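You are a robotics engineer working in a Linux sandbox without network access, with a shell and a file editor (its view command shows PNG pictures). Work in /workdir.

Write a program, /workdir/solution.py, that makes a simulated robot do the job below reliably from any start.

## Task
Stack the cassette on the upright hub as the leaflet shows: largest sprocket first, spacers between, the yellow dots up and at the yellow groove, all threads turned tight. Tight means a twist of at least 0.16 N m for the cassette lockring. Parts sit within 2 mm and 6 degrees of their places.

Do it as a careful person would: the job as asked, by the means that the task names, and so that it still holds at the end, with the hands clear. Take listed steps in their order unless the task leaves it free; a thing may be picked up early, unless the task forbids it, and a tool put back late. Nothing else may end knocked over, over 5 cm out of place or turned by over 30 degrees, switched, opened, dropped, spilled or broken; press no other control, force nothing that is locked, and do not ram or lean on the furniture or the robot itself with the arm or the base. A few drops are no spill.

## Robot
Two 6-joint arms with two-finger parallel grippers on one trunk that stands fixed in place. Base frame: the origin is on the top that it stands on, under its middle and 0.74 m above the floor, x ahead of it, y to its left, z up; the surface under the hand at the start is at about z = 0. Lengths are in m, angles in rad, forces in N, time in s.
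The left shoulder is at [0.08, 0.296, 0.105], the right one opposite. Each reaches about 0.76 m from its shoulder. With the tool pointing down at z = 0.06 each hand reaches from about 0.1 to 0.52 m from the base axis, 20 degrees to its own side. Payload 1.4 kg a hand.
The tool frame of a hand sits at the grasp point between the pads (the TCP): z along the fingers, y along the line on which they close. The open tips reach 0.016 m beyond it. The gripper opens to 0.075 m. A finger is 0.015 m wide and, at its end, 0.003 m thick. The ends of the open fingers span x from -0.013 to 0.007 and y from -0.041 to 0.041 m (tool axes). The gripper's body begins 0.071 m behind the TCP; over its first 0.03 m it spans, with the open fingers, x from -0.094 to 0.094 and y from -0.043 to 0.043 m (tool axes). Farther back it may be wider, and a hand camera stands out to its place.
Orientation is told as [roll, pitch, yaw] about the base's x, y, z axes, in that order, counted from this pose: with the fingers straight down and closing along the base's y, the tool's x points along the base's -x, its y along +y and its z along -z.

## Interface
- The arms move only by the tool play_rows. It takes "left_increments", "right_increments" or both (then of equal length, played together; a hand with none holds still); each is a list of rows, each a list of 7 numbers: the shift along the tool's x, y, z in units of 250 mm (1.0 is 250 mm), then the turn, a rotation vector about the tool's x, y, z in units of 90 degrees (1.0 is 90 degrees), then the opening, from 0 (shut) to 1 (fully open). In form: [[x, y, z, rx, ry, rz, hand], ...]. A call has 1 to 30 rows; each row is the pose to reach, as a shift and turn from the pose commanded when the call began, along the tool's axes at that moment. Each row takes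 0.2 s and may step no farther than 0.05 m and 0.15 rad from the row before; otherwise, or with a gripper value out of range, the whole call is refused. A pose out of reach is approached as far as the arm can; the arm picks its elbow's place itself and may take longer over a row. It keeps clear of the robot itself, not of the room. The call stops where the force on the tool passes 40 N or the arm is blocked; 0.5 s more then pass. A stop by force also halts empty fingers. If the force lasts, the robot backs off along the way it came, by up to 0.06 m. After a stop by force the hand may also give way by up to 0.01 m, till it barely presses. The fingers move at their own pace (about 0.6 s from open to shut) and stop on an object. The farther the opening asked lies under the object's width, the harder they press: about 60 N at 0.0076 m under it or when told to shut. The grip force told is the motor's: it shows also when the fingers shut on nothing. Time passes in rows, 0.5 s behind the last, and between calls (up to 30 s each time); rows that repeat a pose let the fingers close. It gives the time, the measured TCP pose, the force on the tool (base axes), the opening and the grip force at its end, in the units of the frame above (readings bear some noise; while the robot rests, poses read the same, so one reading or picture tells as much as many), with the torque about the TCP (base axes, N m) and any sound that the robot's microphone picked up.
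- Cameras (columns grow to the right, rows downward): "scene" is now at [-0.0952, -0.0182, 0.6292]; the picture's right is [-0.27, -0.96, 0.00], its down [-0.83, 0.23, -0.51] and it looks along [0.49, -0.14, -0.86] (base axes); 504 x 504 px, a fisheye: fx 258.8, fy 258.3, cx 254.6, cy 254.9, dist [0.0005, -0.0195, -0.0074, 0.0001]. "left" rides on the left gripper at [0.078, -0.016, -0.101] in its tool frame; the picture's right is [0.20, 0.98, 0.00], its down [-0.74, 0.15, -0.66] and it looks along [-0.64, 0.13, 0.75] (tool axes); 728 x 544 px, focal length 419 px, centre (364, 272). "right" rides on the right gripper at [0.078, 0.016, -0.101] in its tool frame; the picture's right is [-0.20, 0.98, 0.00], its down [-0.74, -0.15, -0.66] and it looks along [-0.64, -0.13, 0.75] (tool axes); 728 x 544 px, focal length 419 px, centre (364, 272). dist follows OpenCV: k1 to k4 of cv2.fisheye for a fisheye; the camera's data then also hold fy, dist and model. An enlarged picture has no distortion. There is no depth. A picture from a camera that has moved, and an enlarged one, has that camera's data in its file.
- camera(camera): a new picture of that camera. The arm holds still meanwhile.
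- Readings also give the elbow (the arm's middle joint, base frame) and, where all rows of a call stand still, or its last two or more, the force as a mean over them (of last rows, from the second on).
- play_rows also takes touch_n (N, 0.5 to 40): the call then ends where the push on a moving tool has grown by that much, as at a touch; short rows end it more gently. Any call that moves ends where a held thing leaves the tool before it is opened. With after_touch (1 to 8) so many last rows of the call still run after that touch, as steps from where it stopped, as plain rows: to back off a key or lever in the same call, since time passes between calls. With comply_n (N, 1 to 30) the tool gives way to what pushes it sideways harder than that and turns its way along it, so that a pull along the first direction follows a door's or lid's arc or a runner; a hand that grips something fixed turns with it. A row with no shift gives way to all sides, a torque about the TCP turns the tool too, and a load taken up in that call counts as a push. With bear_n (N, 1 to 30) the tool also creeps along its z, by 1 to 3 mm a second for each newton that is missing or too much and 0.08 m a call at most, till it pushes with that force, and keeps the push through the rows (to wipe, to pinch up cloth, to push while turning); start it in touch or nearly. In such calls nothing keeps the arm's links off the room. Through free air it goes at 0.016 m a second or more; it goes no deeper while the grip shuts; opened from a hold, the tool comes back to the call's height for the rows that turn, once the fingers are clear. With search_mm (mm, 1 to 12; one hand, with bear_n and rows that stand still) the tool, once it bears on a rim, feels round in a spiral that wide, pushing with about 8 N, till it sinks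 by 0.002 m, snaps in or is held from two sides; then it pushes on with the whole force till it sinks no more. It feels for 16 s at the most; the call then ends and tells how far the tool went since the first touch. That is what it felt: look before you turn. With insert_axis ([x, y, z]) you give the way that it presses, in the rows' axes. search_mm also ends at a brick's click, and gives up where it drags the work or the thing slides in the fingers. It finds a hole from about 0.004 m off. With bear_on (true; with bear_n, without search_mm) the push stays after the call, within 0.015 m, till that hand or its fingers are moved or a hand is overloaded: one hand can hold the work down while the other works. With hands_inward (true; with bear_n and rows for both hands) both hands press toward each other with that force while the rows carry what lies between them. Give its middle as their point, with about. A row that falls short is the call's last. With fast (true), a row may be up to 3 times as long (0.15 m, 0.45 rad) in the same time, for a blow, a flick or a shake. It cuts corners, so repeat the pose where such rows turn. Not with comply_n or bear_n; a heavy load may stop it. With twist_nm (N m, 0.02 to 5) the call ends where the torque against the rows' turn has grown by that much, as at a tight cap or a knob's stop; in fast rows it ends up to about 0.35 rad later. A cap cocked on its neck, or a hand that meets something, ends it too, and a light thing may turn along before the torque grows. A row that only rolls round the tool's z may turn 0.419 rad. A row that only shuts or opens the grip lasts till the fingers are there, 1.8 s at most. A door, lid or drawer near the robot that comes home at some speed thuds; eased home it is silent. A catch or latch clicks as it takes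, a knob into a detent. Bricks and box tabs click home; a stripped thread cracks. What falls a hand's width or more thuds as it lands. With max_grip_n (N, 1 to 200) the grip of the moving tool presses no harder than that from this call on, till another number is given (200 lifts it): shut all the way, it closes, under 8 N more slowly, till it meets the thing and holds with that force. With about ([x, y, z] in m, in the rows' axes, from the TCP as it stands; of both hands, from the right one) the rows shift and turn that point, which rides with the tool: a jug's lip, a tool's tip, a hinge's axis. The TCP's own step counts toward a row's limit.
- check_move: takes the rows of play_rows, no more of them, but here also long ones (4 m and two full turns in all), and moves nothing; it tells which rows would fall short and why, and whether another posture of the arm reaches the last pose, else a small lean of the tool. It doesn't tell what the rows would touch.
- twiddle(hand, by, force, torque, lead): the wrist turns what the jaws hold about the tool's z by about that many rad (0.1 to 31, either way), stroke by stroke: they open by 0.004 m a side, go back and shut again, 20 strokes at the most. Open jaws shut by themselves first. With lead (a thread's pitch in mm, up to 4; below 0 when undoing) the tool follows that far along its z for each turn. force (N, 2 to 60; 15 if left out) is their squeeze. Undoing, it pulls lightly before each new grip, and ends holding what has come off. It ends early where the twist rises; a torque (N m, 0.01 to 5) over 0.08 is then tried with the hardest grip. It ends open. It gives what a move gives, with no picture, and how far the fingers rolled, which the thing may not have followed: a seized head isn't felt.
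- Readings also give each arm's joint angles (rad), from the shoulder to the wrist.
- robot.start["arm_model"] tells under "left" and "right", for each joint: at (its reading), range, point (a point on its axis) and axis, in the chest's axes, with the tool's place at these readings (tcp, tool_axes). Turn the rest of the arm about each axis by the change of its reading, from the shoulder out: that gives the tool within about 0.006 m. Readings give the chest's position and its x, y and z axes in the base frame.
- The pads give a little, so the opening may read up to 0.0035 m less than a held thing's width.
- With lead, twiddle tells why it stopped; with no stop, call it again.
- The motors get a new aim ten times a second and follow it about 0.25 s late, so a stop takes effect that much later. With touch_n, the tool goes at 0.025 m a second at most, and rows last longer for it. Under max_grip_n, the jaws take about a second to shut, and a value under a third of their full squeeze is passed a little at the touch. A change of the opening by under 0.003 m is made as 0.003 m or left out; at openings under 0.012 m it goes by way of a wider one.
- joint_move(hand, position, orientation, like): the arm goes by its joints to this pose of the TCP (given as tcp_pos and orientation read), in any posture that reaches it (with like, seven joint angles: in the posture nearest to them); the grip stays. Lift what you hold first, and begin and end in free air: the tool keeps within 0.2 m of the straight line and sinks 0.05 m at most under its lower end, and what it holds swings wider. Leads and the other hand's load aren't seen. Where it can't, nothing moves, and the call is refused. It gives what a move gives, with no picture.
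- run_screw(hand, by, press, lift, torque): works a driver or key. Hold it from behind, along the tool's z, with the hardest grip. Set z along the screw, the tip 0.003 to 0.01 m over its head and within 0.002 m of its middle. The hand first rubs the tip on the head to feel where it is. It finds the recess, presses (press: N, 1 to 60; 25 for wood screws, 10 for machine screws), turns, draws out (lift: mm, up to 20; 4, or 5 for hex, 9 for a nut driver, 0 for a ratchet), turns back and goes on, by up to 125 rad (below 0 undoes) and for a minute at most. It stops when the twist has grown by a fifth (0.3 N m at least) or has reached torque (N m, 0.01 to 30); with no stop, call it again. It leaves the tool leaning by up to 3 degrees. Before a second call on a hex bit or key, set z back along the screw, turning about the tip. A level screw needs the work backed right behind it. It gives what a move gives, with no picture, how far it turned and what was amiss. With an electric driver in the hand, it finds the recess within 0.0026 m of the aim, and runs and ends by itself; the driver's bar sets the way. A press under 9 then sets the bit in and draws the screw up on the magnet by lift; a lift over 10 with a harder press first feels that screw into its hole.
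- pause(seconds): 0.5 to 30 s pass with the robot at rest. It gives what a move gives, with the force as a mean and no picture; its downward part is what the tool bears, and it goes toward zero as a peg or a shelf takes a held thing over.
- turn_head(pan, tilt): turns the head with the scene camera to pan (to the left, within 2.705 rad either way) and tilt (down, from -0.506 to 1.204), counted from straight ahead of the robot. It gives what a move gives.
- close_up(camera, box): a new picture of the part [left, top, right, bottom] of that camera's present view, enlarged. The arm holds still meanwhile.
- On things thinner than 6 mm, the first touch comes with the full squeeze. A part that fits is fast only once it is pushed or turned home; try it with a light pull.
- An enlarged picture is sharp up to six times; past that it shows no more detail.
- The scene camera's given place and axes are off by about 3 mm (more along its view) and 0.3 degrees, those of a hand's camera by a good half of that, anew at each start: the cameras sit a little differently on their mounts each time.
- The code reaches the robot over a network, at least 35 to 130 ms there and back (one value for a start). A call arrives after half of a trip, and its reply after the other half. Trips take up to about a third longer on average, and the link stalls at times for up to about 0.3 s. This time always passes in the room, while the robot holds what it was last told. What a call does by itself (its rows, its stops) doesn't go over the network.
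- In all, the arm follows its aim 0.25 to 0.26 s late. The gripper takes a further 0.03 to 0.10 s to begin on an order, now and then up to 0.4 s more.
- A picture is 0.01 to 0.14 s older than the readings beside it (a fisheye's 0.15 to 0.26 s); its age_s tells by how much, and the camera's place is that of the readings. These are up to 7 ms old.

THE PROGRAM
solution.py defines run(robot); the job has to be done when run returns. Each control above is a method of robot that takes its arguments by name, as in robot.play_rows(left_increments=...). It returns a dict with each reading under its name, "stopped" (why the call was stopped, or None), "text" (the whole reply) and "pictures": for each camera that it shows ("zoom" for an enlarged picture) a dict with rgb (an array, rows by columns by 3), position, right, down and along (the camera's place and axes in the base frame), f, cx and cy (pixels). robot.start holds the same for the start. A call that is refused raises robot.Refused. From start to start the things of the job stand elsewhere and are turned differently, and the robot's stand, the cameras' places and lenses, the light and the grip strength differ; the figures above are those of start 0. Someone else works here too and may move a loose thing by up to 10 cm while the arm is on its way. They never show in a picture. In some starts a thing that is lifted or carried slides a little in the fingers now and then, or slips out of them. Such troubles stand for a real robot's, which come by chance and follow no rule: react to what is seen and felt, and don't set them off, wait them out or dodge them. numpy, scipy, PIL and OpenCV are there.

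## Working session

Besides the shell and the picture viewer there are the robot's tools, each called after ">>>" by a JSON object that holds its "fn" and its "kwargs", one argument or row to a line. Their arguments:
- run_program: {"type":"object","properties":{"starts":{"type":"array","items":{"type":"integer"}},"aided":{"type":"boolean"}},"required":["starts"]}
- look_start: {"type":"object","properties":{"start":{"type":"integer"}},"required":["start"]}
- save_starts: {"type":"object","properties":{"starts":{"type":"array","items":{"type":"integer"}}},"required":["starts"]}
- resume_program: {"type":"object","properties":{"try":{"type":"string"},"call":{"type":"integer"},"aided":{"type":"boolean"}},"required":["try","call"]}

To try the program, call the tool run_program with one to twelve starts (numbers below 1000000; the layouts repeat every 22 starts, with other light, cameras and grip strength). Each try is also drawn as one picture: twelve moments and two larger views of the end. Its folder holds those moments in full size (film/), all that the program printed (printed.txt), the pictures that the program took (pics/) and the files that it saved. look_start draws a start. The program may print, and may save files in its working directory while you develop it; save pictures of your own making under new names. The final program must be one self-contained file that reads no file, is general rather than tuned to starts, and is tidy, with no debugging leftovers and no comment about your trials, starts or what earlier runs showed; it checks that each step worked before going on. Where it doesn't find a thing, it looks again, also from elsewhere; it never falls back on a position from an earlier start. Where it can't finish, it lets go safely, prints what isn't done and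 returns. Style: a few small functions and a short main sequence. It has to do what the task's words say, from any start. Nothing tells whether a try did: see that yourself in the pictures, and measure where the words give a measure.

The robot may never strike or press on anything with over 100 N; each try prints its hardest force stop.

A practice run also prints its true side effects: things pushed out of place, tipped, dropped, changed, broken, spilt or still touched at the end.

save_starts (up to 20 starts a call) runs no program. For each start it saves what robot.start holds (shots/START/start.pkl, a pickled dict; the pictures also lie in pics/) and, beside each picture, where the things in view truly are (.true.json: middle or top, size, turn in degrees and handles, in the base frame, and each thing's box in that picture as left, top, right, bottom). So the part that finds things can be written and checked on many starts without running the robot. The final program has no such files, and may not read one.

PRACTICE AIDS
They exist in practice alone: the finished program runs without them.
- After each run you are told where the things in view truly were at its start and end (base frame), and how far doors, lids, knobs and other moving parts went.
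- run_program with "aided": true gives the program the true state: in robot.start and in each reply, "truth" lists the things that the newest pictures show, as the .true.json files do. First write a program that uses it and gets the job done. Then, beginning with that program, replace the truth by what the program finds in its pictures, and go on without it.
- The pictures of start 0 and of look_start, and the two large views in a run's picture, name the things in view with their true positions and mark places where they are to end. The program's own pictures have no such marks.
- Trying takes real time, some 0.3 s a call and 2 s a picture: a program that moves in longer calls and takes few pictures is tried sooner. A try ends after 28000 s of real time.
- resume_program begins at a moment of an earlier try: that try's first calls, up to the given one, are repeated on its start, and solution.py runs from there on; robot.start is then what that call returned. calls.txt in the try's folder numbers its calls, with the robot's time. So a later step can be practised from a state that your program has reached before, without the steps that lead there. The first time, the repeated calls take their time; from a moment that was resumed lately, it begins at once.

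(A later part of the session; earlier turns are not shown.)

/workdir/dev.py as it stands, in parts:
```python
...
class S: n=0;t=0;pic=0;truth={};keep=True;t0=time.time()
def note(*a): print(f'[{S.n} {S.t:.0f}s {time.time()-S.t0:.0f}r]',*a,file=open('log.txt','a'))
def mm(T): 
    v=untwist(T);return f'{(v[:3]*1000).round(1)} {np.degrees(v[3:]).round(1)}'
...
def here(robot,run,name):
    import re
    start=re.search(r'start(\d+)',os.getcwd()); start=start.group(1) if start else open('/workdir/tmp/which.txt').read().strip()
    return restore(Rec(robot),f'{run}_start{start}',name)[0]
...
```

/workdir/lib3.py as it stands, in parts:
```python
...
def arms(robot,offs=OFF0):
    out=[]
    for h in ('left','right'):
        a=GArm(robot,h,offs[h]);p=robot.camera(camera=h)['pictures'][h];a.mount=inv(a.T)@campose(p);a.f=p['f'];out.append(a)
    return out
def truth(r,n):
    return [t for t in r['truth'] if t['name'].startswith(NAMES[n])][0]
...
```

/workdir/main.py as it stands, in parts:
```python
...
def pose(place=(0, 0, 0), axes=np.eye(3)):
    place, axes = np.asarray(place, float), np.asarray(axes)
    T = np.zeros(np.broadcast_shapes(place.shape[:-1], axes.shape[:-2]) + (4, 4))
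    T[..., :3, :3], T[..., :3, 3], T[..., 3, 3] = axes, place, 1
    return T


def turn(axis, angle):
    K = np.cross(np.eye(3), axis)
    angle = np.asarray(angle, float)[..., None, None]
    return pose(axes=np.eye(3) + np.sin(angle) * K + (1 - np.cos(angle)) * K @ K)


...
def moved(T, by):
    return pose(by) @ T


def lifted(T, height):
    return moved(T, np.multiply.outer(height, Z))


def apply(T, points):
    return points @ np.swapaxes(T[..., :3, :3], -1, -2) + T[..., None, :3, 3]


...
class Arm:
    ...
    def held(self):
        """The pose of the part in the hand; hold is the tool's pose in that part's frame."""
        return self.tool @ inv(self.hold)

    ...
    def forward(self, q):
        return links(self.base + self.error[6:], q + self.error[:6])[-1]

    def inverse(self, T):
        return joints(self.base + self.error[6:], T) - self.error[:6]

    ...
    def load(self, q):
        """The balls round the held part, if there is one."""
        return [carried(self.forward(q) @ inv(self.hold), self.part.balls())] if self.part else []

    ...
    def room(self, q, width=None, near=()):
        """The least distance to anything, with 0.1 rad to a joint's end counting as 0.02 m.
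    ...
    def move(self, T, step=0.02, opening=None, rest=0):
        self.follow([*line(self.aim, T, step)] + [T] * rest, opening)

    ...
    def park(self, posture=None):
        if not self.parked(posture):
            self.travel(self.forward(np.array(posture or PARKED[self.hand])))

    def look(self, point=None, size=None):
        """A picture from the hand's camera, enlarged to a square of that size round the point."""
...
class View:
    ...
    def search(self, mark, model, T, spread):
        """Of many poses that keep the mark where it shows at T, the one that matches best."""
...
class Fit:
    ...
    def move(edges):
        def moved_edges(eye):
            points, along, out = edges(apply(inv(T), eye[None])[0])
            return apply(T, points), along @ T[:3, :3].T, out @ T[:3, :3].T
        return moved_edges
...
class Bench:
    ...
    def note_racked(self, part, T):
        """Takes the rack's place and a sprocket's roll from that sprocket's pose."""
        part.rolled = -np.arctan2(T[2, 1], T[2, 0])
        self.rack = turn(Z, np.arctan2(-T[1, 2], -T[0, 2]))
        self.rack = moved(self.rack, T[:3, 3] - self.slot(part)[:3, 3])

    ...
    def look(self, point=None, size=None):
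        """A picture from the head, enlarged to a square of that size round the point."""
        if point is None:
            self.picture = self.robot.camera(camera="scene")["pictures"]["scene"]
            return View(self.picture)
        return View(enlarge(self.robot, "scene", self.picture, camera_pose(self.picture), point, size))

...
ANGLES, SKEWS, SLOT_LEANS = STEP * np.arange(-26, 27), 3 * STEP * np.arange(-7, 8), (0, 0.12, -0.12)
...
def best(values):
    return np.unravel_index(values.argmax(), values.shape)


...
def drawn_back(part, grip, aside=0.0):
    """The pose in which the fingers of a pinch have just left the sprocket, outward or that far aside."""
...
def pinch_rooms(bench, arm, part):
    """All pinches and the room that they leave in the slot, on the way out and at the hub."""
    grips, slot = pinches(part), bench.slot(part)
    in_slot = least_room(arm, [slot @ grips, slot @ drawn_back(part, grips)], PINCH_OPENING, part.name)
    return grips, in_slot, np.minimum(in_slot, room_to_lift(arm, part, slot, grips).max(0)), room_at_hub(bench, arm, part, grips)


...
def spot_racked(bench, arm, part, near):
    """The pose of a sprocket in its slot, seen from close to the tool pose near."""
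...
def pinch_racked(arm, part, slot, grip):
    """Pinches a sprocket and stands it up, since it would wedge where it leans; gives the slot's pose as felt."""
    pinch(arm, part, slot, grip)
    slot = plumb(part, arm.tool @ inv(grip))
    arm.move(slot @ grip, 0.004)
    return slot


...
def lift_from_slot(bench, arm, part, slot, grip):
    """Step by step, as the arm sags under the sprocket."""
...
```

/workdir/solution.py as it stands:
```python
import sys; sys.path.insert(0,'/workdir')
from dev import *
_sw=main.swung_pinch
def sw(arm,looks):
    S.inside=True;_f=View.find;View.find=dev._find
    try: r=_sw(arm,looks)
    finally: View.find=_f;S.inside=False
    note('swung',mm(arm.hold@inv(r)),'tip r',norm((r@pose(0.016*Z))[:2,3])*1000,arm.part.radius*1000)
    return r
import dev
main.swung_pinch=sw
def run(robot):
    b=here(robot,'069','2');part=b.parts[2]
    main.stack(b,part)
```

```bash
cd /workdir && head -c 1500 runs/070_start331/calls.txt; echo; tail -22 runs/070_start331/log.txt | cut -c1-180; tail -32 runs/070_start331/calls.txt | cut -c1-260 | head -12
```

```text
1 0.1 s camera
2 0.3 s camera
3 2.6 s play_rows
4 4.8 s play_rows
5 8.8 s play_rows
6 15.4 s play_rows
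7 16.8 s turn_head
8 17.9 s pause
9 18.0 s camera
10 18.8 s close_up
11 26.9 s play_rows
12 29.1 s play_rows
13 29.2 s close_up
14 33.6 s play_rows
15 33.7 s close_up
16 37.9 s play_rows
17 38.0 s close_up
18 45.0 s play_rows
19 45.8 s play_rows
20 53.1 s play_rows
21 54.8 s play_rows
22 54.9 s close_up
23 57.2 s play_rows
24 57.3 s close_up
25 61.6 s play_rows
26 61.7 s close_up
27 69.6 s play_rows
28 69.7 s close_up
29 77.1 s play_rows
30 78.5 s play_rows
31 79.7 s play_rows
32 80.5 s play_rows
33 81.3 s play_rows
34 84.7 s play_rows
35 85.9 s play_rows
36 87.2 s play_rows
37 94.6 s play_rows
38 95.6 s play_rows
39 102.9 s play_rows
40 106.2 s play_rows
41 106.2 s close_up
42 112.3 s play_rows
43 113.7 s play_rows
44 114.5 s play_rows
45 115.7 s play_rows
46 116.5 s play_rows
47 117.3 s play_rows
48 118.4 s play_rows
49 119.4 s play_rows
50 120.4 s play_rows
51 121.2 s play_rows
52 128.3 s play_rows
53 136.2 s play_rows
54 137.9 s play_rows
55 138.0 s close_up
56 143.0 s play_rows
57 144.4 s play_rows
58 145.2 s play_rows
59 146.4 s play_rows
60 147.2 s play_rows
61 148.0 s play_rows
62 149.2 s play_rows
63 150.8 s play_rows
64 150.9 s close_up
65 155.3 s play_rows
66 159.8 s play_rows
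67 159.9 s close_up
68 161.4 s play_rows
69 161.5 s close_up
70 162.4 s close_up
71 164.4 s play_rows
72 165.6 s play_rows
73 166.6 s play_rows
74 167.6 s play_rows
75 170.5 s play_rows
76 1
[158 350s 228r] plan 32 right from 0 tip 90 side 1 turn 0 rolled -55.0 0.4
[163 366s 238r] f031 <genexpr> share 0.62 off [8.8 2.7 4.2] [ 2.4 -0.2 -0.6] at [284.4 -46.1  80. ]
[163 366s 238r] f032 <genexpr> share 0.63 off [8.8 2.7 4.2] [ 2.4 -0.2 -0.6] at [284.4 -46.1  80. ]
[163 366s 239r] plan 32 right from 0 tip 90 side 1 turn 0 rolled -55.6 0.4
[168 378s 246r] pinch right P [280.2   6.4  95.8] lag [ 0.1 -0.  -0.1] [-0.  -0.  -0.1] F [0.1, 0.0, 0.9] w 1.1 60.2
[169 378s 247r] pinch_racked right P [282.6   6.3  95.7] lag [-0.7 -0.3 -0.1] [ 0.1 -0.2 -0.2] F [-2.5, -3.4, 0.8] w 1.1 60.5
[173 383s 253r] lift_from_slot right P [284.3   6.5 118.3] lag [-0.4  0.7 -3.4] [ 0.2  0.3 -0.3] F [-3.0, -3.6, -3.3] w 1.1 60.1
[173 383s 253r] CHECKPOINT lifted call 173
[174 383s 253r] room 3 right P [284.3   6.5 118.3] lag [-0.4  0.7 -3.4] [ 0.2  0.3 -0.3] F [-3.0, -3.6, -3.3] w 1.1 60.1
[176 386s 256r] room 3 right P [284.3   6.5 118.3] lag [-0.4  0.7 -3.4] [ 0.2  0.3 -0.3] F [-3.0, -3.6, -3.3] w 1.1 60.1
[178 388s 260r] room 36 right P [295.7  53.3 166.2] lag [-0.2 -1.9 -4.3] [-0.8  0.4 -0.1] F [1.5, 4.2, 0.2] w 0.4 59.5
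[180 389s 262r] room 66 right P [298.9  91.8 240.7] lag [-0.6 -1.6 -6.1] [-1.4  0.4  0.2] F [2.6, 2.6, 2.1] w 0.4 59.7
[182 391s 264r] room 71 right P [295.4 106.1 303.9] lag [ 0.2 -1.3 -6.1] [-1.3  0.6 -0.2] F [-0.5, 0.6, -1.2] w 0.4 60.5
[184 392s 266r] room 106 right P [354.7  79.9 302.9] lag [-0.1 -0.3 -8. ] [-1.4  0.6 -0.2] F [1.3, 1.1, 0.7] w 0.4 60.6
[186 393s 267r] room 105 right P [401.7  33.6 306.4] lag [ 0.6  0.  -8. ] [-1.1  1.2 -0.1] F [1.0, 1.1, 1.3] w 0.4 59.9
[188 395s 269r] room 76 right P [426.6 -26.6 308.5] lag [ 0.3  0.3 -8. ] [-1.1  1.  -0.1] F [3.2, 1.7, 1.2] w 0.4 60.0
[190 396s 271r] room 44 right P [427.8 -91.7 307.3] lag [ 1.3  0.6 -6. ] [-0.5  1.4 -0.2] F [3.2, 1.5, 0.9] w 0.4 59.7
[192 397s 273r] room 27 right P [ 403.3 -151.6  297.3] lag [ 0.5  0.6 -4.4] [-0.3  1.   0.2] F [1.9, 0.1, -1.1] w 0.4 60.1
[194 398s 274r] room 30 right P [ 395.7 -171.9  266.2] lag [-0.4  0.5 -3. ] [-0.2  0.8  0.1] F [0.7, 0.5, -2.0] w 0.4 60.1
[196 400s 276r] room 23 right P [ 378.  -202.   228.8] lag [ 0.   0.6 -1.2] [-0.2 -0.2  0.3] F [0.2, 1.1, -0.4] w 0.4 60.2
[198 401s 278r] room 22 right P [ 353.5 -230.9  201.5] lag [-0.2 -0.2 -0.5] [-0.3 -0.1  0. ] F [0.8, -0.8, -0.3] w 0.4 60.0
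[200 402s 279r] room 23 right P [ 353.6 -230.8  201.5] lag [-0.1 -0.1 -0.5] [-0.3 -0.1  0. ] F [0.8, 0.0, -1.5] w 0.4 60.7
169 378.4 s play_rows
170 379.5 s play_rows
171 380.7 s play_rows
172 381.7 s play_rows
173 382.7 s play_rows
174 382.8 s close_up
175 385.6 s pause
176 385.7 s close_up
177 387.9 s play_rows
178 388.0 s close_up
179 389.2 s play_rows
180 389.3 s close_up
```

```bash
cd /workdir && cat > tmp/sol_slide.py <<'E'
import sys; sys.path.insert(0,'/workdir')
from dev import *
import json
CFG=json.load(open('/workdir/tmp/cfg.json'))
NAMES={36:'thirty six',32:'thirty two',28:'twenty eight',24:'twenty four'}
def run(robot):
    b=here(robot,CFG['run'],CFG['ck']);part=b.parts[int(CFG['ck'])];S.keep=False
    main.PINCH_DEPTH=CFG['depth']
    best_=None
    for arm in b.arms:
        grips,in_slot,out,_=main.pinch_rooms(b,arm,part)
        k=np.abs(np.degrees(SKEWS)-CFG['skew']).argmin()
        v=out[k]-0.01*abs(ANGLES)
        if best_ is None or v.max()>best_[0]: best_=(v.max(),arm,grips[k][best(v)],np.degrees(ANGLES[best(v)[1]]))
    _,arm,grip,ang=best_;note('use',arm.hand,ang,best_[0])
    arm.other.park()
    seen=spot_racked(b,arm,part,b.slot(part)@drawn_back(part,grip));b.note_racked(part,seen)
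    slot=pinch_racked(arm,part,seen@turn(Z,-part.rolled),grip)
    lift_from_slot(b,arm,part,slot,grip)
    def peek(m):
        b.look(arm.held[:3,3],0.3);t=S.truth.get(NAMES[part.teeth]+' tooth sprocket',{})
        c=np.array(t.get('centre',[0,0,0]));off=apply(inv(arm.tool),c[None])[0]-apply(inv(arm.tool),arm.held[None,:3,3])[0]
        note(m,'z',round(c[2]*1000),'off in tool',(off*1000).round(0),'w',arm.width,arm.reply[arm.hand+'_gripper_force'])
    peek('lifted');low=arm.aim
    base=turn(Z,arm.inverse(low)[0])[:3,1]
    up=pose(low[:3,3]+0.09*Z)@turn(base,-0.45)@pose(axes=low[:3,:3])
    q=arm.inverse(lifted(low,0.09));up=lifted(low,0.09) if arm.room(q)>0.005 else up
    for i in range(CFG['n']):
        arm.move(up,0.04);peek('up')
        arm.move(moved(up,0.08*Y*-arm.side*-1),0.04);peek('side')
        arm.move(up,0.04);arm.move(lifted(low,0.015),0.04);peek('down')
E
cp tmp/sol_slide.py solution.py; echo '{"run":"069","ck":"2","depth":0.014,"skew":0,"n":5}' > tmp/cfg.json
```

```text
(no output)
```

>>> {"fn": "resume_program", "kwargs": {
  "try": "069_start331",
  "call": 146,
  "aided": true
}}

```text
start 331: the program ran to its end; ended at 375 s after 48 calls; force stops 0; side effects: cs cog is still touched; picture: runs/072_start331/film.png
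truly, at the start (base frame, m): thirty six tooth sprocket middle [0.319, -0.04, 0.086], turned 94.0 degrees; thirty two tooth sprocket middle [0.281, -0.043, 0.078], turned 94.0 degrees; twenty eight tooth sprocket middle [0.243, -0.046, 0.07], turned 94.0 degrees; sprocket spacer middle [0.35, -0.448, 0.027], turned -81.0 degrees; twenty four tooth sprocket middle [0.204, -0.049, 0.062], turned 94.0 degrees; twenty one tooth sprocket middle [0.166, -0.052, 0.056], turned 94.0 degrees; sprocket spacer middle [0.372, -0.59, 0.027], turned -81.0 degrees; eighteen tooth sprocket middle [0.128, -0.055, 0.05], turned 94.0 degrees; sixteen tooth sprocket middle [0.09, -0.058, 0.046], turned 94.0 degrees; sprocket spacer middle [0.276, -0.423, 0.027], turned -81.0 degrees; fourteen tooth sprocket middle [0.18, -0.34, 0.025], turned -81.0 degrees; sprocket spacer middle [0.286, -0.494, 0.027], turned -81.0 degrees; sprocket spacer middle [0.297, -0.565, 0.027], turned -81.0 degrees; eleven tooth sprocket middle [0.206, -0.513, 0.026], turned -81.0 degrees; cassette lockring middle [0.219, -0.597, 0.025], turned -81.0 degrees; red pedal body middle [0.425, 0.275, 0.06], turned -90.0 degrees
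truly, at the end (base frame, m): thirty six tooth sprocket middle [0.31, -0.185, 0.126], turned -90.0 degrees; thirty two tooth sprocket middle [0.276, -0.042, 0.115], turned 95.0 degrees; twenty eight tooth sprocket middle [0.243, -0.046, 0.07], turned 94.0 degrees; twenty four tooth sprocket middle [0.205, -0.048, 0.062], turned 94.0 degrees; twenty one tooth sprocket middle [0.166, -0.052, 0.057], turned 94.0 degrees; eighteen tooth sprocket middle [0.128, -0.054, 0.051], turned 94.0 degrees; sprocket spacer middle [0.31, -0.185, 0.128], turned -71.0 degrees; sixteen tooth sprocket middle [0.09, -0.057, 0.047], turned 94.0 degrees; eleven tooth sprocket middle [0.206, -0.513, 0.026], turned -81.0 degrees; cassette lockring middle [0.219, -0.597, 0.025], turned -81.0 degrees; sprocket board middle [0.204, -0.048, 0.014], turned -86.0 degrees; amber reflector middle [0.35, 0.223, 0.039], turned -90.0 degrees; small pedal bearing middle [0.225, 0.219, 0.023], turned -90.0 degrees; dust cap middle [0.285, 0.245, 0.022], turned -90.0 degrees; cassette leaflet middle [0.579, -0.205, 0.133], turned -78.0 degrees; bronze sleeve middle [0.35, 0.275, 0.053], turned -90.0 degrees
```

```bash
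cd /workdir && cut -c1-150 runs/072_start331/log.txt | tail -22
```

```text
[146 0s 1r] use right -10.0 0.018254670748005672
[149 332s 7r] f029 <genexpr> share 0.72 off [ 0.8  5.  -1.9] [ 0.   1.6 -1. ] at [287.9 -43.3  79.7]
[149 332s 8r] f030 <genexpr> share 0.71 off [ 0.8  5.  -1.9] [ 0.   1.6 -1. ] at [287.9 -43.3  79.7]
[153 341s 14r] pinch right P [290.3 -55.1 145.9] lag [ 0.2 -0.1 -0.1] [ 0.  0. -0.] F [0.6, 0.5, -0.1] w 1.1 59.7
[154 341s 16r] pinch_racked right P [286.5 -55.4 146.2] lag [0.3 0.  0.2] [-0.  0.  0.] F [1.8, 0.9, 2.6] w 1.1 59.6
[158 346s 21r] lift_from_slot right P [286.5 -56.7 166.4] lag [ 0.2 -1.8 -2.4] [-0.4 -0.  -0.1] F [-2.7, -2.3, -3.8] w 1.1 60.3
[159 346s 22r] lifted z 99 off in tool [-2.  7.  0.] w 0.0011 60.3
[161 347s 24r] up z 196 off in tool [-1.  9. -1.] w 0.0011 59.7
[163 349s 26r] side z 198 off in tool [-2.  9. -1.] w 0.0011 60.3
[166 352s 29r] down z 115 off in tool [-2.  7. -0.] w 0.0011 60.1
[168 353s 32r] up z 197 off in tool [-2.  9. -1.] w 0.0011 59.8
[170 355s 33r] side z 199 off in tool [-2.  9. -1.] w 0.0011 60.3
[173 357s 37r] down z 115 off in tool [-2.  7. -0.] w 0.0011 59.7
[175 359s 39r] up z 196 off in tool [-1.  9. -0.] w 0.0011 60.1
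[177 360s 41r] side z 197 off in tool [-2.  9. -1.] w 0.0011 59.9
[180 363s 44r] down z 115 off in tool [-2.  8.  0.] w 0.0011 60.5
[182 365s 47r] up z 197 off in tool [-1.  8. -1.] w 0.0011 60.4
[184 366s 49r] side z 198 off in tool [-2. 10. -1.] w 0.0011 60.1
[187 369s 52r] down z 115 off in tool [-2.  7.  1.] w 0.0011 59.9
[189 371s 54r] up z 196 off in tool [-2. 10. -1.] w 0.0011 60.4
[191 372s 56r] side z 199 off in tool [-2.  9. -1.] w 0.0011 60.3
[194 375s 60r] down z 115 off in tool [-2.  8.  0.] w 0.0011 59.4
```

```bash
cd /workdir && echo '{"run":"069","ck":"2","depth":0.014,"skew":90,"n":5}' > tmp/cfg.json
```

```text
(no output)
```

>>> {"fn": "resume_program", "kwargs": {
  "try": "069_start331",
  "call": 146,
  "aided": true
}}

```text
start 331: the program ran to its end; ended at 377 s after 50 calls; force stops 0; side effects: cs cog is still touched; picture: runs/073_start331/film.png
truly, at the start (base frame, m): thirty six tooth sprocket middle [0.319, -0.04, 0.086], turned 94.0 degrees; thirty two tooth sprocket middle [0.281, -0.043, 0.078], turned 94.0 degrees; twenty eight tooth sprocket middle [0.243, -0.046, 0.07], turned 94.0 degrees; sprocket spacer middle [0.35, -0.448, 0.027], turned -81.0 degrees; twenty four tooth sprocket middle [0.204, -0.049, 0.062], turned 94.0 degrees; twenty one tooth sprocket middle [0.166, -0.052, 0.056], turned 94.0 degrees; sprocket spacer middle [0.372, -0.59, 0.027], turned -81.0 degrees; eighteen tooth sprocket middle [0.128, -0.055, 0.05], turned 94.0 degrees; sixteen tooth sprocket middle [0.09, -0.058, 0.046], turned 94.0 degrees; sprocket spacer middle [0.276, -0.423, 0.027], turned -81.0 degrees; fourteen tooth sprocket middle [0.18, -0.34, 0.025], turned -81.0 degrees; sprocket spacer middle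 [0.286, -0.494, 0.027], turned -81.0 degrees; sprocket spacer middle [0.297, -0.565, 0.027], turned -81.0 degrees; eleven tooth sprocket middle [0.206, -0.513, 0.026], turned -81.0 degrees; cassette lockring middle [0.219, -0.597, 0.025], turned -81.0 degrees; red pedal body middle [0.425, 0.275, 0.06], turned -90.0 degrees
truly, at the end (base frame, m): thirty six tooth sprocket middle [0.31, -0.185, 0.13], turned -90.0 degrees; thirty two tooth sprocket middle [0.281, -0.044, 0.115], turned 95.0 degrees; twenty eight tooth sprocket middle [0.243, -0.046, 0.07], turned 94.0 degrees; twenty four tooth sprocket middle [0.205, -0.048, 0.062], turned 94.0 degrees; twenty one tooth sprocket middle [0.166, -0.052, 0.057], turned 94.0 degrees; eighteen tooth sprocket middle [0.128, -0.054, 0.051], turned 94.0 degrees; sprocket spacer middle [0.31, -0.185, 0.132], turned -70.0 degrees; sixteen tooth sprocket middle [0.09, -0.057, 0.047], turned 94.0 degrees; twelve tooth sprocket middle [0.194, -0.429, 0.025], turned -81.0 degrees; eleven tooth sprocket middle [0.206, -0.513, 0.026], turned -81.0 degrees; cassette lockring middle [0.219, -0.597, 0.025], turned -81.0 degrees; sprocket board middle [0.204, -0.048, 0.014], turned -86.0 degrees; dust cap middle [0.285, 0.245, 0.022], turned -90.0 degrees; bronze sleeve middle [0.35, 0.275, 0.053], turned -90.0 degrees; large pedal bearing middle [0.225, 0.275, 0.023], turned -90.0 degrees; right pedal board middle [0.33, 0.275, 0.021], turned -90.0 degrees
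```

```bash
cd /workdir && cut -c1-150 runs/073_start331/log.txt | tail -22
```

```text
[146 0s 1r] use right 0.0 0.017627136110620972
[149 332s 8r] f029 <genexpr> share 0.74 off [ 0.2  5.3 -2.1] [ 0.2  1.6 -1.1] at [288.1 -43.   79.1]
[149 332s 9r] f030 <genexpr> share 0.74 off [ 0.2  5.3 -2.1] [ 0.2  1.6 -1.1] at [288.1 -43.   79.1]
[154 343s 17r] pinch right P [284.6   9.7  94.4] lag [-0.2 -0.2 -0.3] [ 0.   0.1 -0.1] F [-1.4, -1.7, -0.1] w 1.1 59.9
[155 343s 18r] pinch_racked right P [282.2  10.1  95. ] lag [0.  0.6 0.6] [0.2 0.2 0. ] F [0.6, 0.4, 1.2] w 1.1 60.0
[160 348s 25r] lift_from_slot right P [282.7  10.5 116.3] lag [-0.9  1.8 -2.2] [ 0.6  0.3 -0.3] F [-1.6, -1.3, -0.4] w 1.1 60.3
[161 348s 26r] lifted z 99 off in tool [-0.  7.  1.] w 0.0011 60.3
[163 350s 28r] up z 170 off in tool [1. 8. 0.] w 0.0011 60.2
[165 351s 31r] side z 182 off in tool [-1.  9. -2.] w 0.0011 60.3
[168 354s 34r] down z 116 off in tool [-0.  6. -0.] w 0.0011 59.9
[170 356s 37r] up z 170 off in tool [2. 8. 0.] w 0.0011 59.5
[172 357s 39r] side z 181 off in tool [-1.  9. -1.] w 0.0011 60.0
[175 360s 43r] down z 115 off in tool [-0.  7.  0.] w 0.0011 60.0
[177 361s 46r] up z 171 off in tool [ 0.  8. -1.] w 0.0011 59.5
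[179 362s 48r] side z 181 off in tool [-0.  9. -2.] w 0.0011 60.5
[182 365s 51r] down z 115 off in tool [-1.  6.  1.] w 0.0011 59.6
[184 367s 54r] up z 169 off in tool [ 1.  9. -0.] w 0.0011 59.8
[186 368s 57r] side z 180 off in tool [-0.  8. -1.] w 0.0011 59.5
[189 371s 60r] down z 115 off in tool [-1.  6.  1.] w 0.0011 60.1
[191 373s 63r] up z 170 off in tool [1. 8. 0.] w 0.0011 60.2
[193 374s 65r] side z 181 off in tool [-1.  9. -1.] w 0.0011 59.4
[196 377s 69r] down z 115 off in tool [ 0.  6. -0.] w 0.0011 60.2
```

```bash
cd /workdir && cat > solution.py <<'E'
import sys; sys.path.insert(0,'/workdir')
from dev import *
def run(robot):
    b=here(robot,'070','lifted');arm=b.arms[1]
    T0=arm.tool;note('before tool',mm(T0),'held',mm(arm.held),'q',arm.inverse(T0))
    arm.reply=b.robot.pause(seconds=0.5);arm.told=arm.reading
    note('after tool',mm(arm.tool),'held',mm(arm.held),'q',arm.inverse(arm.tool),'w',arm.width)
    b.look(arm.held[:3,3],0.3);note(S.truth.get('thirty two tooth sprocket'))
    qs=np.linspace(arm.inverse(T0),arm.inverse(arm.tool),11)
    for q in qs:
        H=arm.forward(q)@inv(arm.hold);note('  held',(H[:3,3]*1000).round(1),'normal',H[:3,2],'room',arm.room(q)*1000)
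E
```

```text
(no output)
```

>>> {"fn": "resume_program", "kwargs": {
  "try": "070_start331",
  "call": 177,
  "aided": true
}}

```text
start 331: the program ran to its end; ended at 389 s after 2 calls; force stops 0; side effects: cs cog is still touched; picture: runs/074_start331/film.png
truly, at the start (base frame, m): thirty six tooth sprocket middle [0.319, -0.04, 0.086], turned 94.0 degrees; thirty two tooth sprocket middle [0.281, -0.043, 0.078], turned 94.0 degrees; twenty eight tooth sprocket middle [0.243, -0.046, 0.07], turned 94.0 degrees; sprocket spacer middle [0.35, -0.448, 0.027], turned -81.0 degrees; twenty four tooth sprocket middle [0.204, -0.049, 0.062], turned 94.0 degrees; twenty one tooth sprocket middle [0.166, -0.052, 0.056], turned 94.0 degrees; sprocket spacer middle [0.372, -0.59, 0.027], turned -81.0 degrees; eighteen tooth sprocket middle [0.128, -0.055, 0.05], turned 94.0 degrees; sixteen tooth sprocket middle [0.09, -0.058, 0.046], turned 94.0 degrees; sprocket spacer middle [0.276, -0.423, 0.027], turned -81.0 degrees; fourteen tooth sprocket middle [0.18, -0.34, 0.025], turned -81.0 degrees; sprocket spacer middle [0.286, -0.494, 0.027], turned -81.0 degrees; sprocket spacer middle [0.297, -0.565, 0.027], turned -81.0 degrees; eleven tooth sprocket middle [0.206, -0.513, 0.026], turned -81.0 degrees; cassette lockring middle [0.219, -0.597, 0.025], turned -81.0 degrees; red pedal body middle [0.425, 0.275, 0.06], turned -90.0 degrees
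truly, at the end (base frame, m): thirty six tooth sprocket middle [0.31, -0.185, 0.126], turned -90.0 degrees; thirty two tooth sprocket middle [0.296, 0.011, 0.132], turned 124.0 degrees; twenty eight tooth sprocket middle [0.243, -0.045, 0.07], turned 94.0 degrees; twenty four tooth sprocket middle [0.205, -0.048, 0.062], turned 94.0 degrees; twenty one tooth sprocket middle [0.166, -0.052, 0.057], turned 94.0 degrees; eighteen tooth sprocket middle [0.128, -0.054, 0.051], turned 94.0 degrees; sixteen tooth sprocket middle [0.09, -0.057, 0.047], turned 94.0 degrees; twelve tooth sprocket middle [0.194, -0.429, 0.025], turned -81.0 degrees; eleven tooth sprocket middle [0.206, -0.513, 0.026], turned -81.0 degrees; cassette lockring middle [0.219, -0.597, 0.025], turned -81.0 degrees; sprocket board middle [0.204, -0.048, 0.014], turned -86.0 degrees; amber reflector middle [0.35, 0.223, 0.039], turned -90.0 degrees; small pedal bearing middle [0.225, 0.219, 0.023], turned -90.0 degrees; dust cap middle [0.285, 0.245, 0.022], turned -90.0 degrees; bronze sleeve middle [0.35, 0.275, 0.053], turned -90.0 degrees; large pedal bearing middle [0.225, 0.275, 0.023], turned -90.0 degrees
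```

```bash
cd /workdir && cut -c1-350 runs/074_start331/log.txt | tail -22
```

```text
[173 0s 48r] before tool [284.3   6.5 118.3] [-131.8  121.9   -0.1] held [288.5 -46.  102. ] [ 46.7 -80.3 -40. ] q [ 1.05  0.55  1.14  1.42 -0.02 -0.58]
[174 389s 49r] after tool [296.2  54.9 167.1] [-115.3  109.3   11. ] held [302.8  11.1 134.4] [ 65.5 -82.1 -53.7] q [ 1.06  0.39  1.19  1.15  0.03 -0.54] w 0.0011
[175 389s 50r] {'name': 'thirty two tooth sprocket', 'centre': [0.296, 0.011, 0.132], 'size': [0.133, 0.133, 0.002], 'yaw': 124.0, 'tilt': 100, 'foot_top_z': [0.051, 0.212]}
[175 389s 50r]   held [288.5 -46.  102. ] normal [-1.   -0.08 -0.01] room 3.399395171190393
[175 389s 50r]   held [290.  -40.3 103.9] normal [-1.   -0.07 -0.02] room 5.283174069564236
[175 389s 50r]   held [291.4 -34.7 106.1] normal [-1.   -0.07 -0.04] room 7.213969868652871
[175 389s 50r]   held [292.9 -29.  108.5] normal [-1.   -0.07 -0.06] room 9.528624362102665
[175 389s 50r]   held [294.4 -23.2 111.3] normal [-1.   -0.06 -0.07] room 12.230717999096376
[175 389s 50r]   held [295.8 -17.5 114.4] normal [-0.99 -0.06 -0.09] room 15.323161794733169
[175 389s 50r]   held [297.3 -11.7 117.7] normal [-0.99 -0.05 -0.11] room 18.80819053789115
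[175 389s 50r]   held [298.7  -6.  121.4] normal [-0.99 -0.04 -0.12] room 22.687357129857663
[175 389s 50r]   held [300.1  -0.3 125.4] normal [-0.99 -0.04 -0.14] room 26.96152806481341
[175 389s 50r]   held [301.5   5.5 129.7] normal [-0.99 -0.03 -0.15] room 31.630880061264236
[175 389s 50r]   held [302.8  11.1 134.4] normal [-0.99 -0.02 -0.16] room 36.69489785149551
```

```bash
cd /workdir && for r in runs/*_start254 runs/*_start324 runs/*_start331; do echo "== $r $(head -1 $r/log.txt | cut -c1-60) :: $(grep -h 'left the tool' $r/log.txt | head -2 | cut -c1-70 | tr '\n' ' ') | $(grep -c . $r/calls.txt)"; done; grep -n "lift_from_slot\|left the tool" runs/045_start254/log.txt runs/063_start324/log.txt runs/063_start331/log.txt | cut -c1-200
```

```text
== runs/045_start254 [1 0s 1r] f001 __init__ share 0.81 off [ 0.6  0.1 -1.2] [-0. :: [37 88s 90r]   !! play_rows stopped in row 11 (left hand): the held th  | 52
== runs/046_start254  ::  | 40
== runs/051_start254 [52 105s 13r] CHECKPOINT lost call 52 ::  | 64
== runs/052_start254 [37 0s 2r]  left P [404.8  66.9 189.4] lag [0. 0. 0.] [ 0. - ::  | 234
== runs/053_start254 [56 0s 14r] === force 5 0.015 :: [71 121s 30r]   !! play_rows stopped in row 4 (left hand): the held th [96 150s 62r]   !! play_rows stopped in row 6 (left hand): the held th  | 100
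== runs/054_start254 [56 0s 1r] === bore 10 0.012 :: [67 118s 14r]   !! play_rows stopped in row 5 (left hand): the held th [80 133s 24r]   !! play_rows stopped in row 4 (left hand): the held th  | 139
== runs/055_start254 [56 0s 1r] === 4 8 :: [68 121s 15r]   !! play_rows stopped in row 4 (left hand): the held th [83 136s 25r]   !! play_rows stopped in row 4 (left hand): the held th  | 250
== runs/056_start254 [56 0s 1r] === 25 15 0.022 :: [70 125s 28r]   !! play_rows stopped in row 3 (left hand): the held th [83 146s 47r]   !! play_rows stopped in row 4 (left hand): the held th  | 182
== runs/061_start254 [57 0s 2r] f033 find_loose share 0.12 off [-0.3  0.6  0.9] [ :: [81 120s 38r]   !! play_rows stopped in row 3 (left hand): the held th [93 138s 54r]   !! play_rows stopped in row 4 (left hand): the held th  | 229
== runs/067_start254 [1 0s 1r] f001 __init__ share 0.81 off [ 0.6  0.1 -1.2] [-0. ::  | 340
== runs/063_start324 [1 0s 2r] f001 __init__ share 0.98 off [ 0.7 -0.4 -1.1] [ 0. :: [100 246s 237r]   !! play_rows stopped in row 18 (right hand): the hel  | 299
== runs/064_start324 [92 229s 124r] f021 <genexpr> share 0.77 off [-0.6 -0.6  0.2 ::  | 100
== runs/065_start324 [92 229s 5r] f021 <genexpr> share 0.78 off [-0.2 -0.9  0.4]  ::  | 201
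== runs/066_start324 [92 229s 5r] f021 <genexpr> share 0.79 off [-0.3 -0.7  0.6]  ::  | 248
== runs/067_start324 [1 0s 1r] f001 __init__ share 0.98 off [ 0.7 -0.4 -1.1] [ 0. ::  | 343
== runs/063_start331 [1 0s 2r] f001 __init__ share 0.53 off [-0.2  0.2  0.3] [-0. :: [112 266s 251r]   !! play_rows stopped in row 5 (left hand): the held   | 255
== runs/067_start331 [1 0s 1r] f001 __init__ share 0.53 off [-0.2  0.2  0.4] [-0. ::  | 341
== runs/069_start331 [1 0s 1r] f001 __init__ share 0.52 off [-0.2  0.2  0.3] [-0. ::  | 194
== runs/070_start331 [146 0s 203r] plan 32 left from 75 tip 45 side -1 turn -55 r ::  | 200
== runs/071_start331 [146 0s 1r] plan 32 left from 75 tip 45 side -1 turn -55 rol ::  | 193
== runs/072_start331 [146 0s 1r] use right -10.0 0.018254670748005672 ::  | 194
== runs/073_start331 [146 0s 1r] use right 0.0 0.017627136110620972 ::  | 196
== runs/074_start331 [173 0s 48r] before tool [284.3   6.5 118.3] [-131.8  121.9  ::  | 179
runs/045_start254/log.txt:18:[36 84s 84r] lift_from_slot left P [329.2 131.3 145.4] lag [-0.6  1.9 -3.2] [0.5 0.6 0.2] F [2.8, -2.0, 0.6] w 1.0 55.2
runs/045_start254/log.txt:19:[37 88s 90r]   !! play_rows stopped in row 11 (left hand): the held thing left the tool; the commanded pose is now the measured one []
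runs/063_start324/log.txt:20:[38 103s 95r] lift_from_slot right P [ 358.6 -106.8  109.4] lag [ 0.5 -0.1 -2.9] [0.3 0.7 0.1] F [2.1, 1.4, 0.6] w 1.2 50.0
runs/063_start324/log.txt:60:[99 241s 232r] lift_from_slot right P [ 323.  -124.4  120.9] lag [-1.2 -0.1 -1.1] [ 0.1  0.4 -0. ] F [1.3, 1.2, 0.0] w 0.8 50.3
runs/063_start324/log.txt:61:[100 246s 237r]   !! play_rows stopped in row 18 (right hand): the held thing left the tool; the commanded pose is now the measured one ['heard: thud']
runs/063_start331/log.txt:27:[48 126s 117r] lift_from_slot right P [319.8  13.4 127.5] lag [ 0.2  0.2 -1.1] [ 0.1  0.  -0. ] F [-0.8, -1.5, -1.5] w 1.1 60.3
runs/063_start331/log.txt:67:[111 263s 248r] lift_from_slot left P [269.    6.5 127.8] lag [ 0.1  0.5 -0.8] [ 0.2  0.1 -0. ] F [1.3, -2.7, 0.5] w 0.7 60.2
runs/063_start331/log.txt:68:[112 266s 251r]   !! play_rows stopped in row 5 (left hand): the held thing left the tool; the commanded pose is now the measured one []head: cannot open 'runs/046_start254/log.txt' for reading: No such file or directory
grep: runs/046_start254/log.txt: No such file or directory
```

```bash
cd /workdir && sed -n 50,61p runs/063_start324/log.txt | cut -c1-170; echo; sed -n 60,68p runs/063_start331/log.txt | cut -c1-170; echo; sed -n 12,19p runs/045_start254/log.txt | cut -c1-170; echo; grep -h "lift_from_slot" runs/04[15]_*/log.txt runs/06[2379]_*/log.txt | awk '{print $(NF-1)}' | sort | uniq -c; grep -h " pinch_racked" runs/04[15]_*/log.txt runs/06[2379]_*/log.txt | awk '{print $(NF-1)}' | sort | uniq -c
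```

```text
[87 216s 209r] let_go right P [ 256.2 -425.2  187.6] lag [ 0.1  0.3 -1.9] [-0.2 -0.  -0.1] F [-1.0, -0.1, -0.7] w 49.2 0.1
[89 220s 212r] f020 is_seated share 0.8 off [-1.7  1.6 -0.6] [-0.1  1.4  0. ] at [ 259.4 -429.8  126.5]
[89 220s 212r] STACKED spacer 1 [-0.2 -0.2  1.5] [-0.1  1.4  0. ]
[89 220s 212r] CHECKPOINT 2 call 89
[89 220s 212r] plan 32 right from -10 tip 80 side 1 turn 0 rolled 0.0 0.4
[92 229s 219r] f021 <genexpr> share 0.78 off [-0.8 -0.8 -0.6] [-0.1  2.2 -1.6] at [ 336.6 -171.    73.6]
[92 229s 220r] f022 <genexpr> share 0.78 off [-0.8 -0.8 -0.6] [-0.1  2.2 -1.6] at [ 336.6 -171.    73.6]
[92 229s 220r] plan 32 right from -10 tip 80 side 1 turn 0 rolled -1.6 0.3
[96 238s 227r] pinch right P [ 327.4 -123.6   98.1] lag [ 0.1 -0.2 -0. ] [-0.  -0.1  0. ] F [0.3, 1.5, -0.2] w 0.8 49.7
[97 239s 228r] pinch_racked right P [ 324.3 -123.5   98.8] lag [0.3 0.8 0.6] [0.3 0.2 0.1] F [3.9, 2.2, 2.1] w 0.8 49.9
[99 241s 232r] lift_from_slot right P [ 323.  -124.4  120.9] lag [-1.2 -0.1 -1.1] [ 0.1  0.4 -0. ] F [1.3, 1.2, 0.0] w 0.8 50.3
[100 246s 237r]   !! play_rows stopped in row 18 (right hand): the held thing left the tool; the commanded pose is now the measured one ['heard: thud']

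[97 238s 221r] CHECKPOINT 2 call 97
[97 238s 221r] plan 32 left from 70 tip 70 side -1 turn -55 rolled 0.0 0.4
[99 246s 228r] f023 <genexpr> share 0.74 off [-5.7  9.2 -3.5] [-1.9  1.4  0.3] at [288.9 -40.   72.2]
[99 246s 229r] f024 <genexpr> share 0.75 off [-5.7  9.2 -3.5] [-1.9  1.4  0.3] at [288.9 -40.   72.2]
[99 246s 229r] plan 32 left from -5 tip 70 side -1 turn 0 rolled 0.3 0.3
[104 257s 239r] pinch left P [285.    7.9 106.4] lag [-0.2  0.2  0.1] [-0.   0.1  0. ] F [-0.1, 0.7, 0.2] w 0.7 60.4
[105 258s 241r] pinch_racked left P [282.    7.3 106.3] lag [ 0.5 -0.5 -0.1] [-0.2  0.  -0.3] F [1.7, -3.4, 2.0] w 0.7 60.2
[111 263s 248r] lift_from_slot left P [269.    6.5 127.8] lag [ 0.1  0.5 -0.8] [ 0.2  0.1 -0. ] F [1.3, -2.7, 0.5] w 0.7 60.2
[112 266s 251r]   !! play_rows stopped in row 5 (left hand): the held thing left the tool; the commanded pose is now the measured one []

[27 66s 62r] error left [-0.12  0.14 -0.05 -1.07 -2.35  2.19] [ 0.08  7.74 -0.64]
[27 66s 62r] CHECKPOINT 0 call 27
[27 66s 62r] plan 36 left from -10 tip 65 side 1 turn 0 rolled 0.0 0.3
[29 73s 70r] f011 spot_racked share 0.79 off [-2.   1.9 -6.1] [-1.9  1.6  0.8] at [317.5  76.7  84.5]
[29 73s 70r] plan 36 left from -10 tip 65 side 1 turn 0 rolled 0.8 0.2
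[34 82s 79r] pinch_racked left P [341.7 124.9 125.9] lag [-0.1  0.9 -0. ] [0.  0.1 0.1] F [0.1, 0.5, 0.4] w 1.0 54.7
[36 84s 84r] lift_from_slot left P [329.2 131.3 145.4] lag [-0.6  1.9 -3.2] [0.5 0.6 0.2] F [2.8, -2.0, 0.6] w 1.0 55.2
[37 88s 90r]   !! play_rows stopped in row 11 (left hand): the held thing left the tool; the commanded pose is now the measured one []

     12 'lift_from_slot',
      3 0.5
     14 0.6
     32 0.7
     24 0.8
     20 0.9
     47 1.0
     27 1.1
     16 1.2
      2 1.3
      1 1.4
      1 1.5
      1 1.7
      3 0.5
     23 0.6
     63 0.7
     40 0.8
     25 0.9
     74 1.0
     71 1.1
     29 1.2
      6 1.3
      2 1.4
```

```bash
cd /workdir && python3 - <<'E'
import glob,re,numpy as np,collections
tab=collections.defaultdict(list)
for r in sorted(glob.glob('runs/041_*')+glob.glob('runs/045_*')+glob.glob('runs/063_*')):
    rows=[];p=None
    for l in open(r+'/log.txt'):
        m=re.search(r'plan (\d+) (\w+) from (-?\d+) tip (-?\d+) side (-?\d+)',l)
        if m: p=(int(m[1]),m[2],int(m[4])-int(m[3]),int(m[5]))
        if ' pinch_racked ' in l and 'trouble' not in l and p: rows.append((*p,float(l.split()[-2]),float(l.split()[-1])))
    for hand in('left','right'):
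        w=[x[4] for x in rows if x[1]==hand]
        if len(w)<3: continue
        top=np.median([v for v in w if v>max(w)-0.2])
        for x in rows:
            if x[1]==hand: tab[(x[0]>=28,x[2]*x[3])].append(round(x[4]-top,1))
for k in sorted(tab): print(k,len(tab[k]),round(np.mean(tab[k]),2),collections.Counter(tab[k]).most_common())
E
```

```text
(False, -45) 4 0.0 [(np.float64(0.0), 4)]
(False, -30) 5 -0.14 [(np.float64(0.0), 2), (np.float64(-0.3), 2), (np.float64(-0.1), 1)]
(False, -15) 4 -0.18 [(np.float64(0.0), 2), (np.float64(-0.3), 1), (np.float64(-0.4), 1)]
(False, 0) 88 -0.34 [(np.float64(-0.4), 32), (np.float64(-0.3), 26), (np.float64(0.0), 11), (np.float64(-0.6), 5), (np.float64(-0.5), 5), (np.float64(-0.7), 5), (np.float64(-0.2), 3), (np.float64(-0.1), 1)]
(False, 15) 16 -0.39 [(np.float64(-0.3), 4), (np.float64(-0.5), 3), (np.float64(-0.4), 3), (np.float64(-0.7), 2), (np.float64(-0.2), 2), (np.float64(-0.6), 1), (np.float64(0.0), 1)]
(False, 30) 11 -0.3 [(np.float64(-0.3), 5), (np.float64(-0.4), 3), (np.float64(0.0), 2), (np.float64(-0.6), 1)]
(False, 45) 2 -0.4 [(np.float64(-0.5), 1), (np.float64(-0.3), 1)]
(False, 60) 4 -0.25 [(np.float64(-0.3), 2), (np.float64(0.0), 1), (np.float64(-0.4), 1)]
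(False, 75) 1 -0.2 [(np.float64(-0.2), 1)]
(True, -90) 1 0.0 [(np.float64(0.0), 1)]
(True, -75) 7 -0.23 [(np.float64(0.0), 3), (np.float64(-0.3), 2), (np.float64(-0.6), 1), (np.float64(-0.4), 1)]
(True, -60) 16 -0.25 [(np.float64(0.0), 5), (np.float64(-0.3), 4), (np.float64(-0.2), 3), (np.float64(-0.4), 2), (np.float64(-0.7), 2)]
(True, -45) 7 -0.06 [(np.float64(0.0), 6), (np.float64(-0.4), 1)]
(True, -30) 2 -0.15 [(np.float64(-0.3), 1), (np.float64(0.0), 1)]
(True, -15) 7 0.01 [(np.float64(0.0), 6), (np.float64(0.1), 1)]
(True, 0) 37 -0.22 [(np.float64(0.0), 13), (np.float64(-0.3), 9), (np.float64(-0.4), 6), (np.float64(-0.2), 4), (np.float64(-0.5), 3), (np.float64(-0.1), 1), (np.float64(-0.6), 1)]
(True, 15) 7 -0.19 [(np.float64(0.0), 3), (np.float64(-0.4), 2), (np.float64(-0.3), 1), (np.float64(-0.2), 1)]
(True, 30) 9 -0.03 [(np.float64(0.0), 7), (np.float64(0.1), 1), (np.float64(-0.4), 1)]
(True, 45) 10 -0.12 [(np.float64(0.0), 7), (np.float64(-0.4), 3)]
(True, 60) 11 -0.08 [(np.float64(0.0), 8), (np.float64(-0.3), 3)]
(True, 75) 11 -0.11 [(np.float64(0.0), 5), (np.float64(-0.3), 2), (np.float64(-0.2), 1), (np.float64(0.1), 1), (np.float64(-0.1), 1), (np.float64(-0.4), 1)]
(True, 90) 12 -0.08 [(np.float64(0.0), 9), (np.float64(-0.3), 1), (np.float64(-0.2), 1), (np.float64(-0.4), 1)]
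(True, 105) 4 -0.1 [(np.float64(0.0), 3), (np.float64(-0.4), 1)]
```

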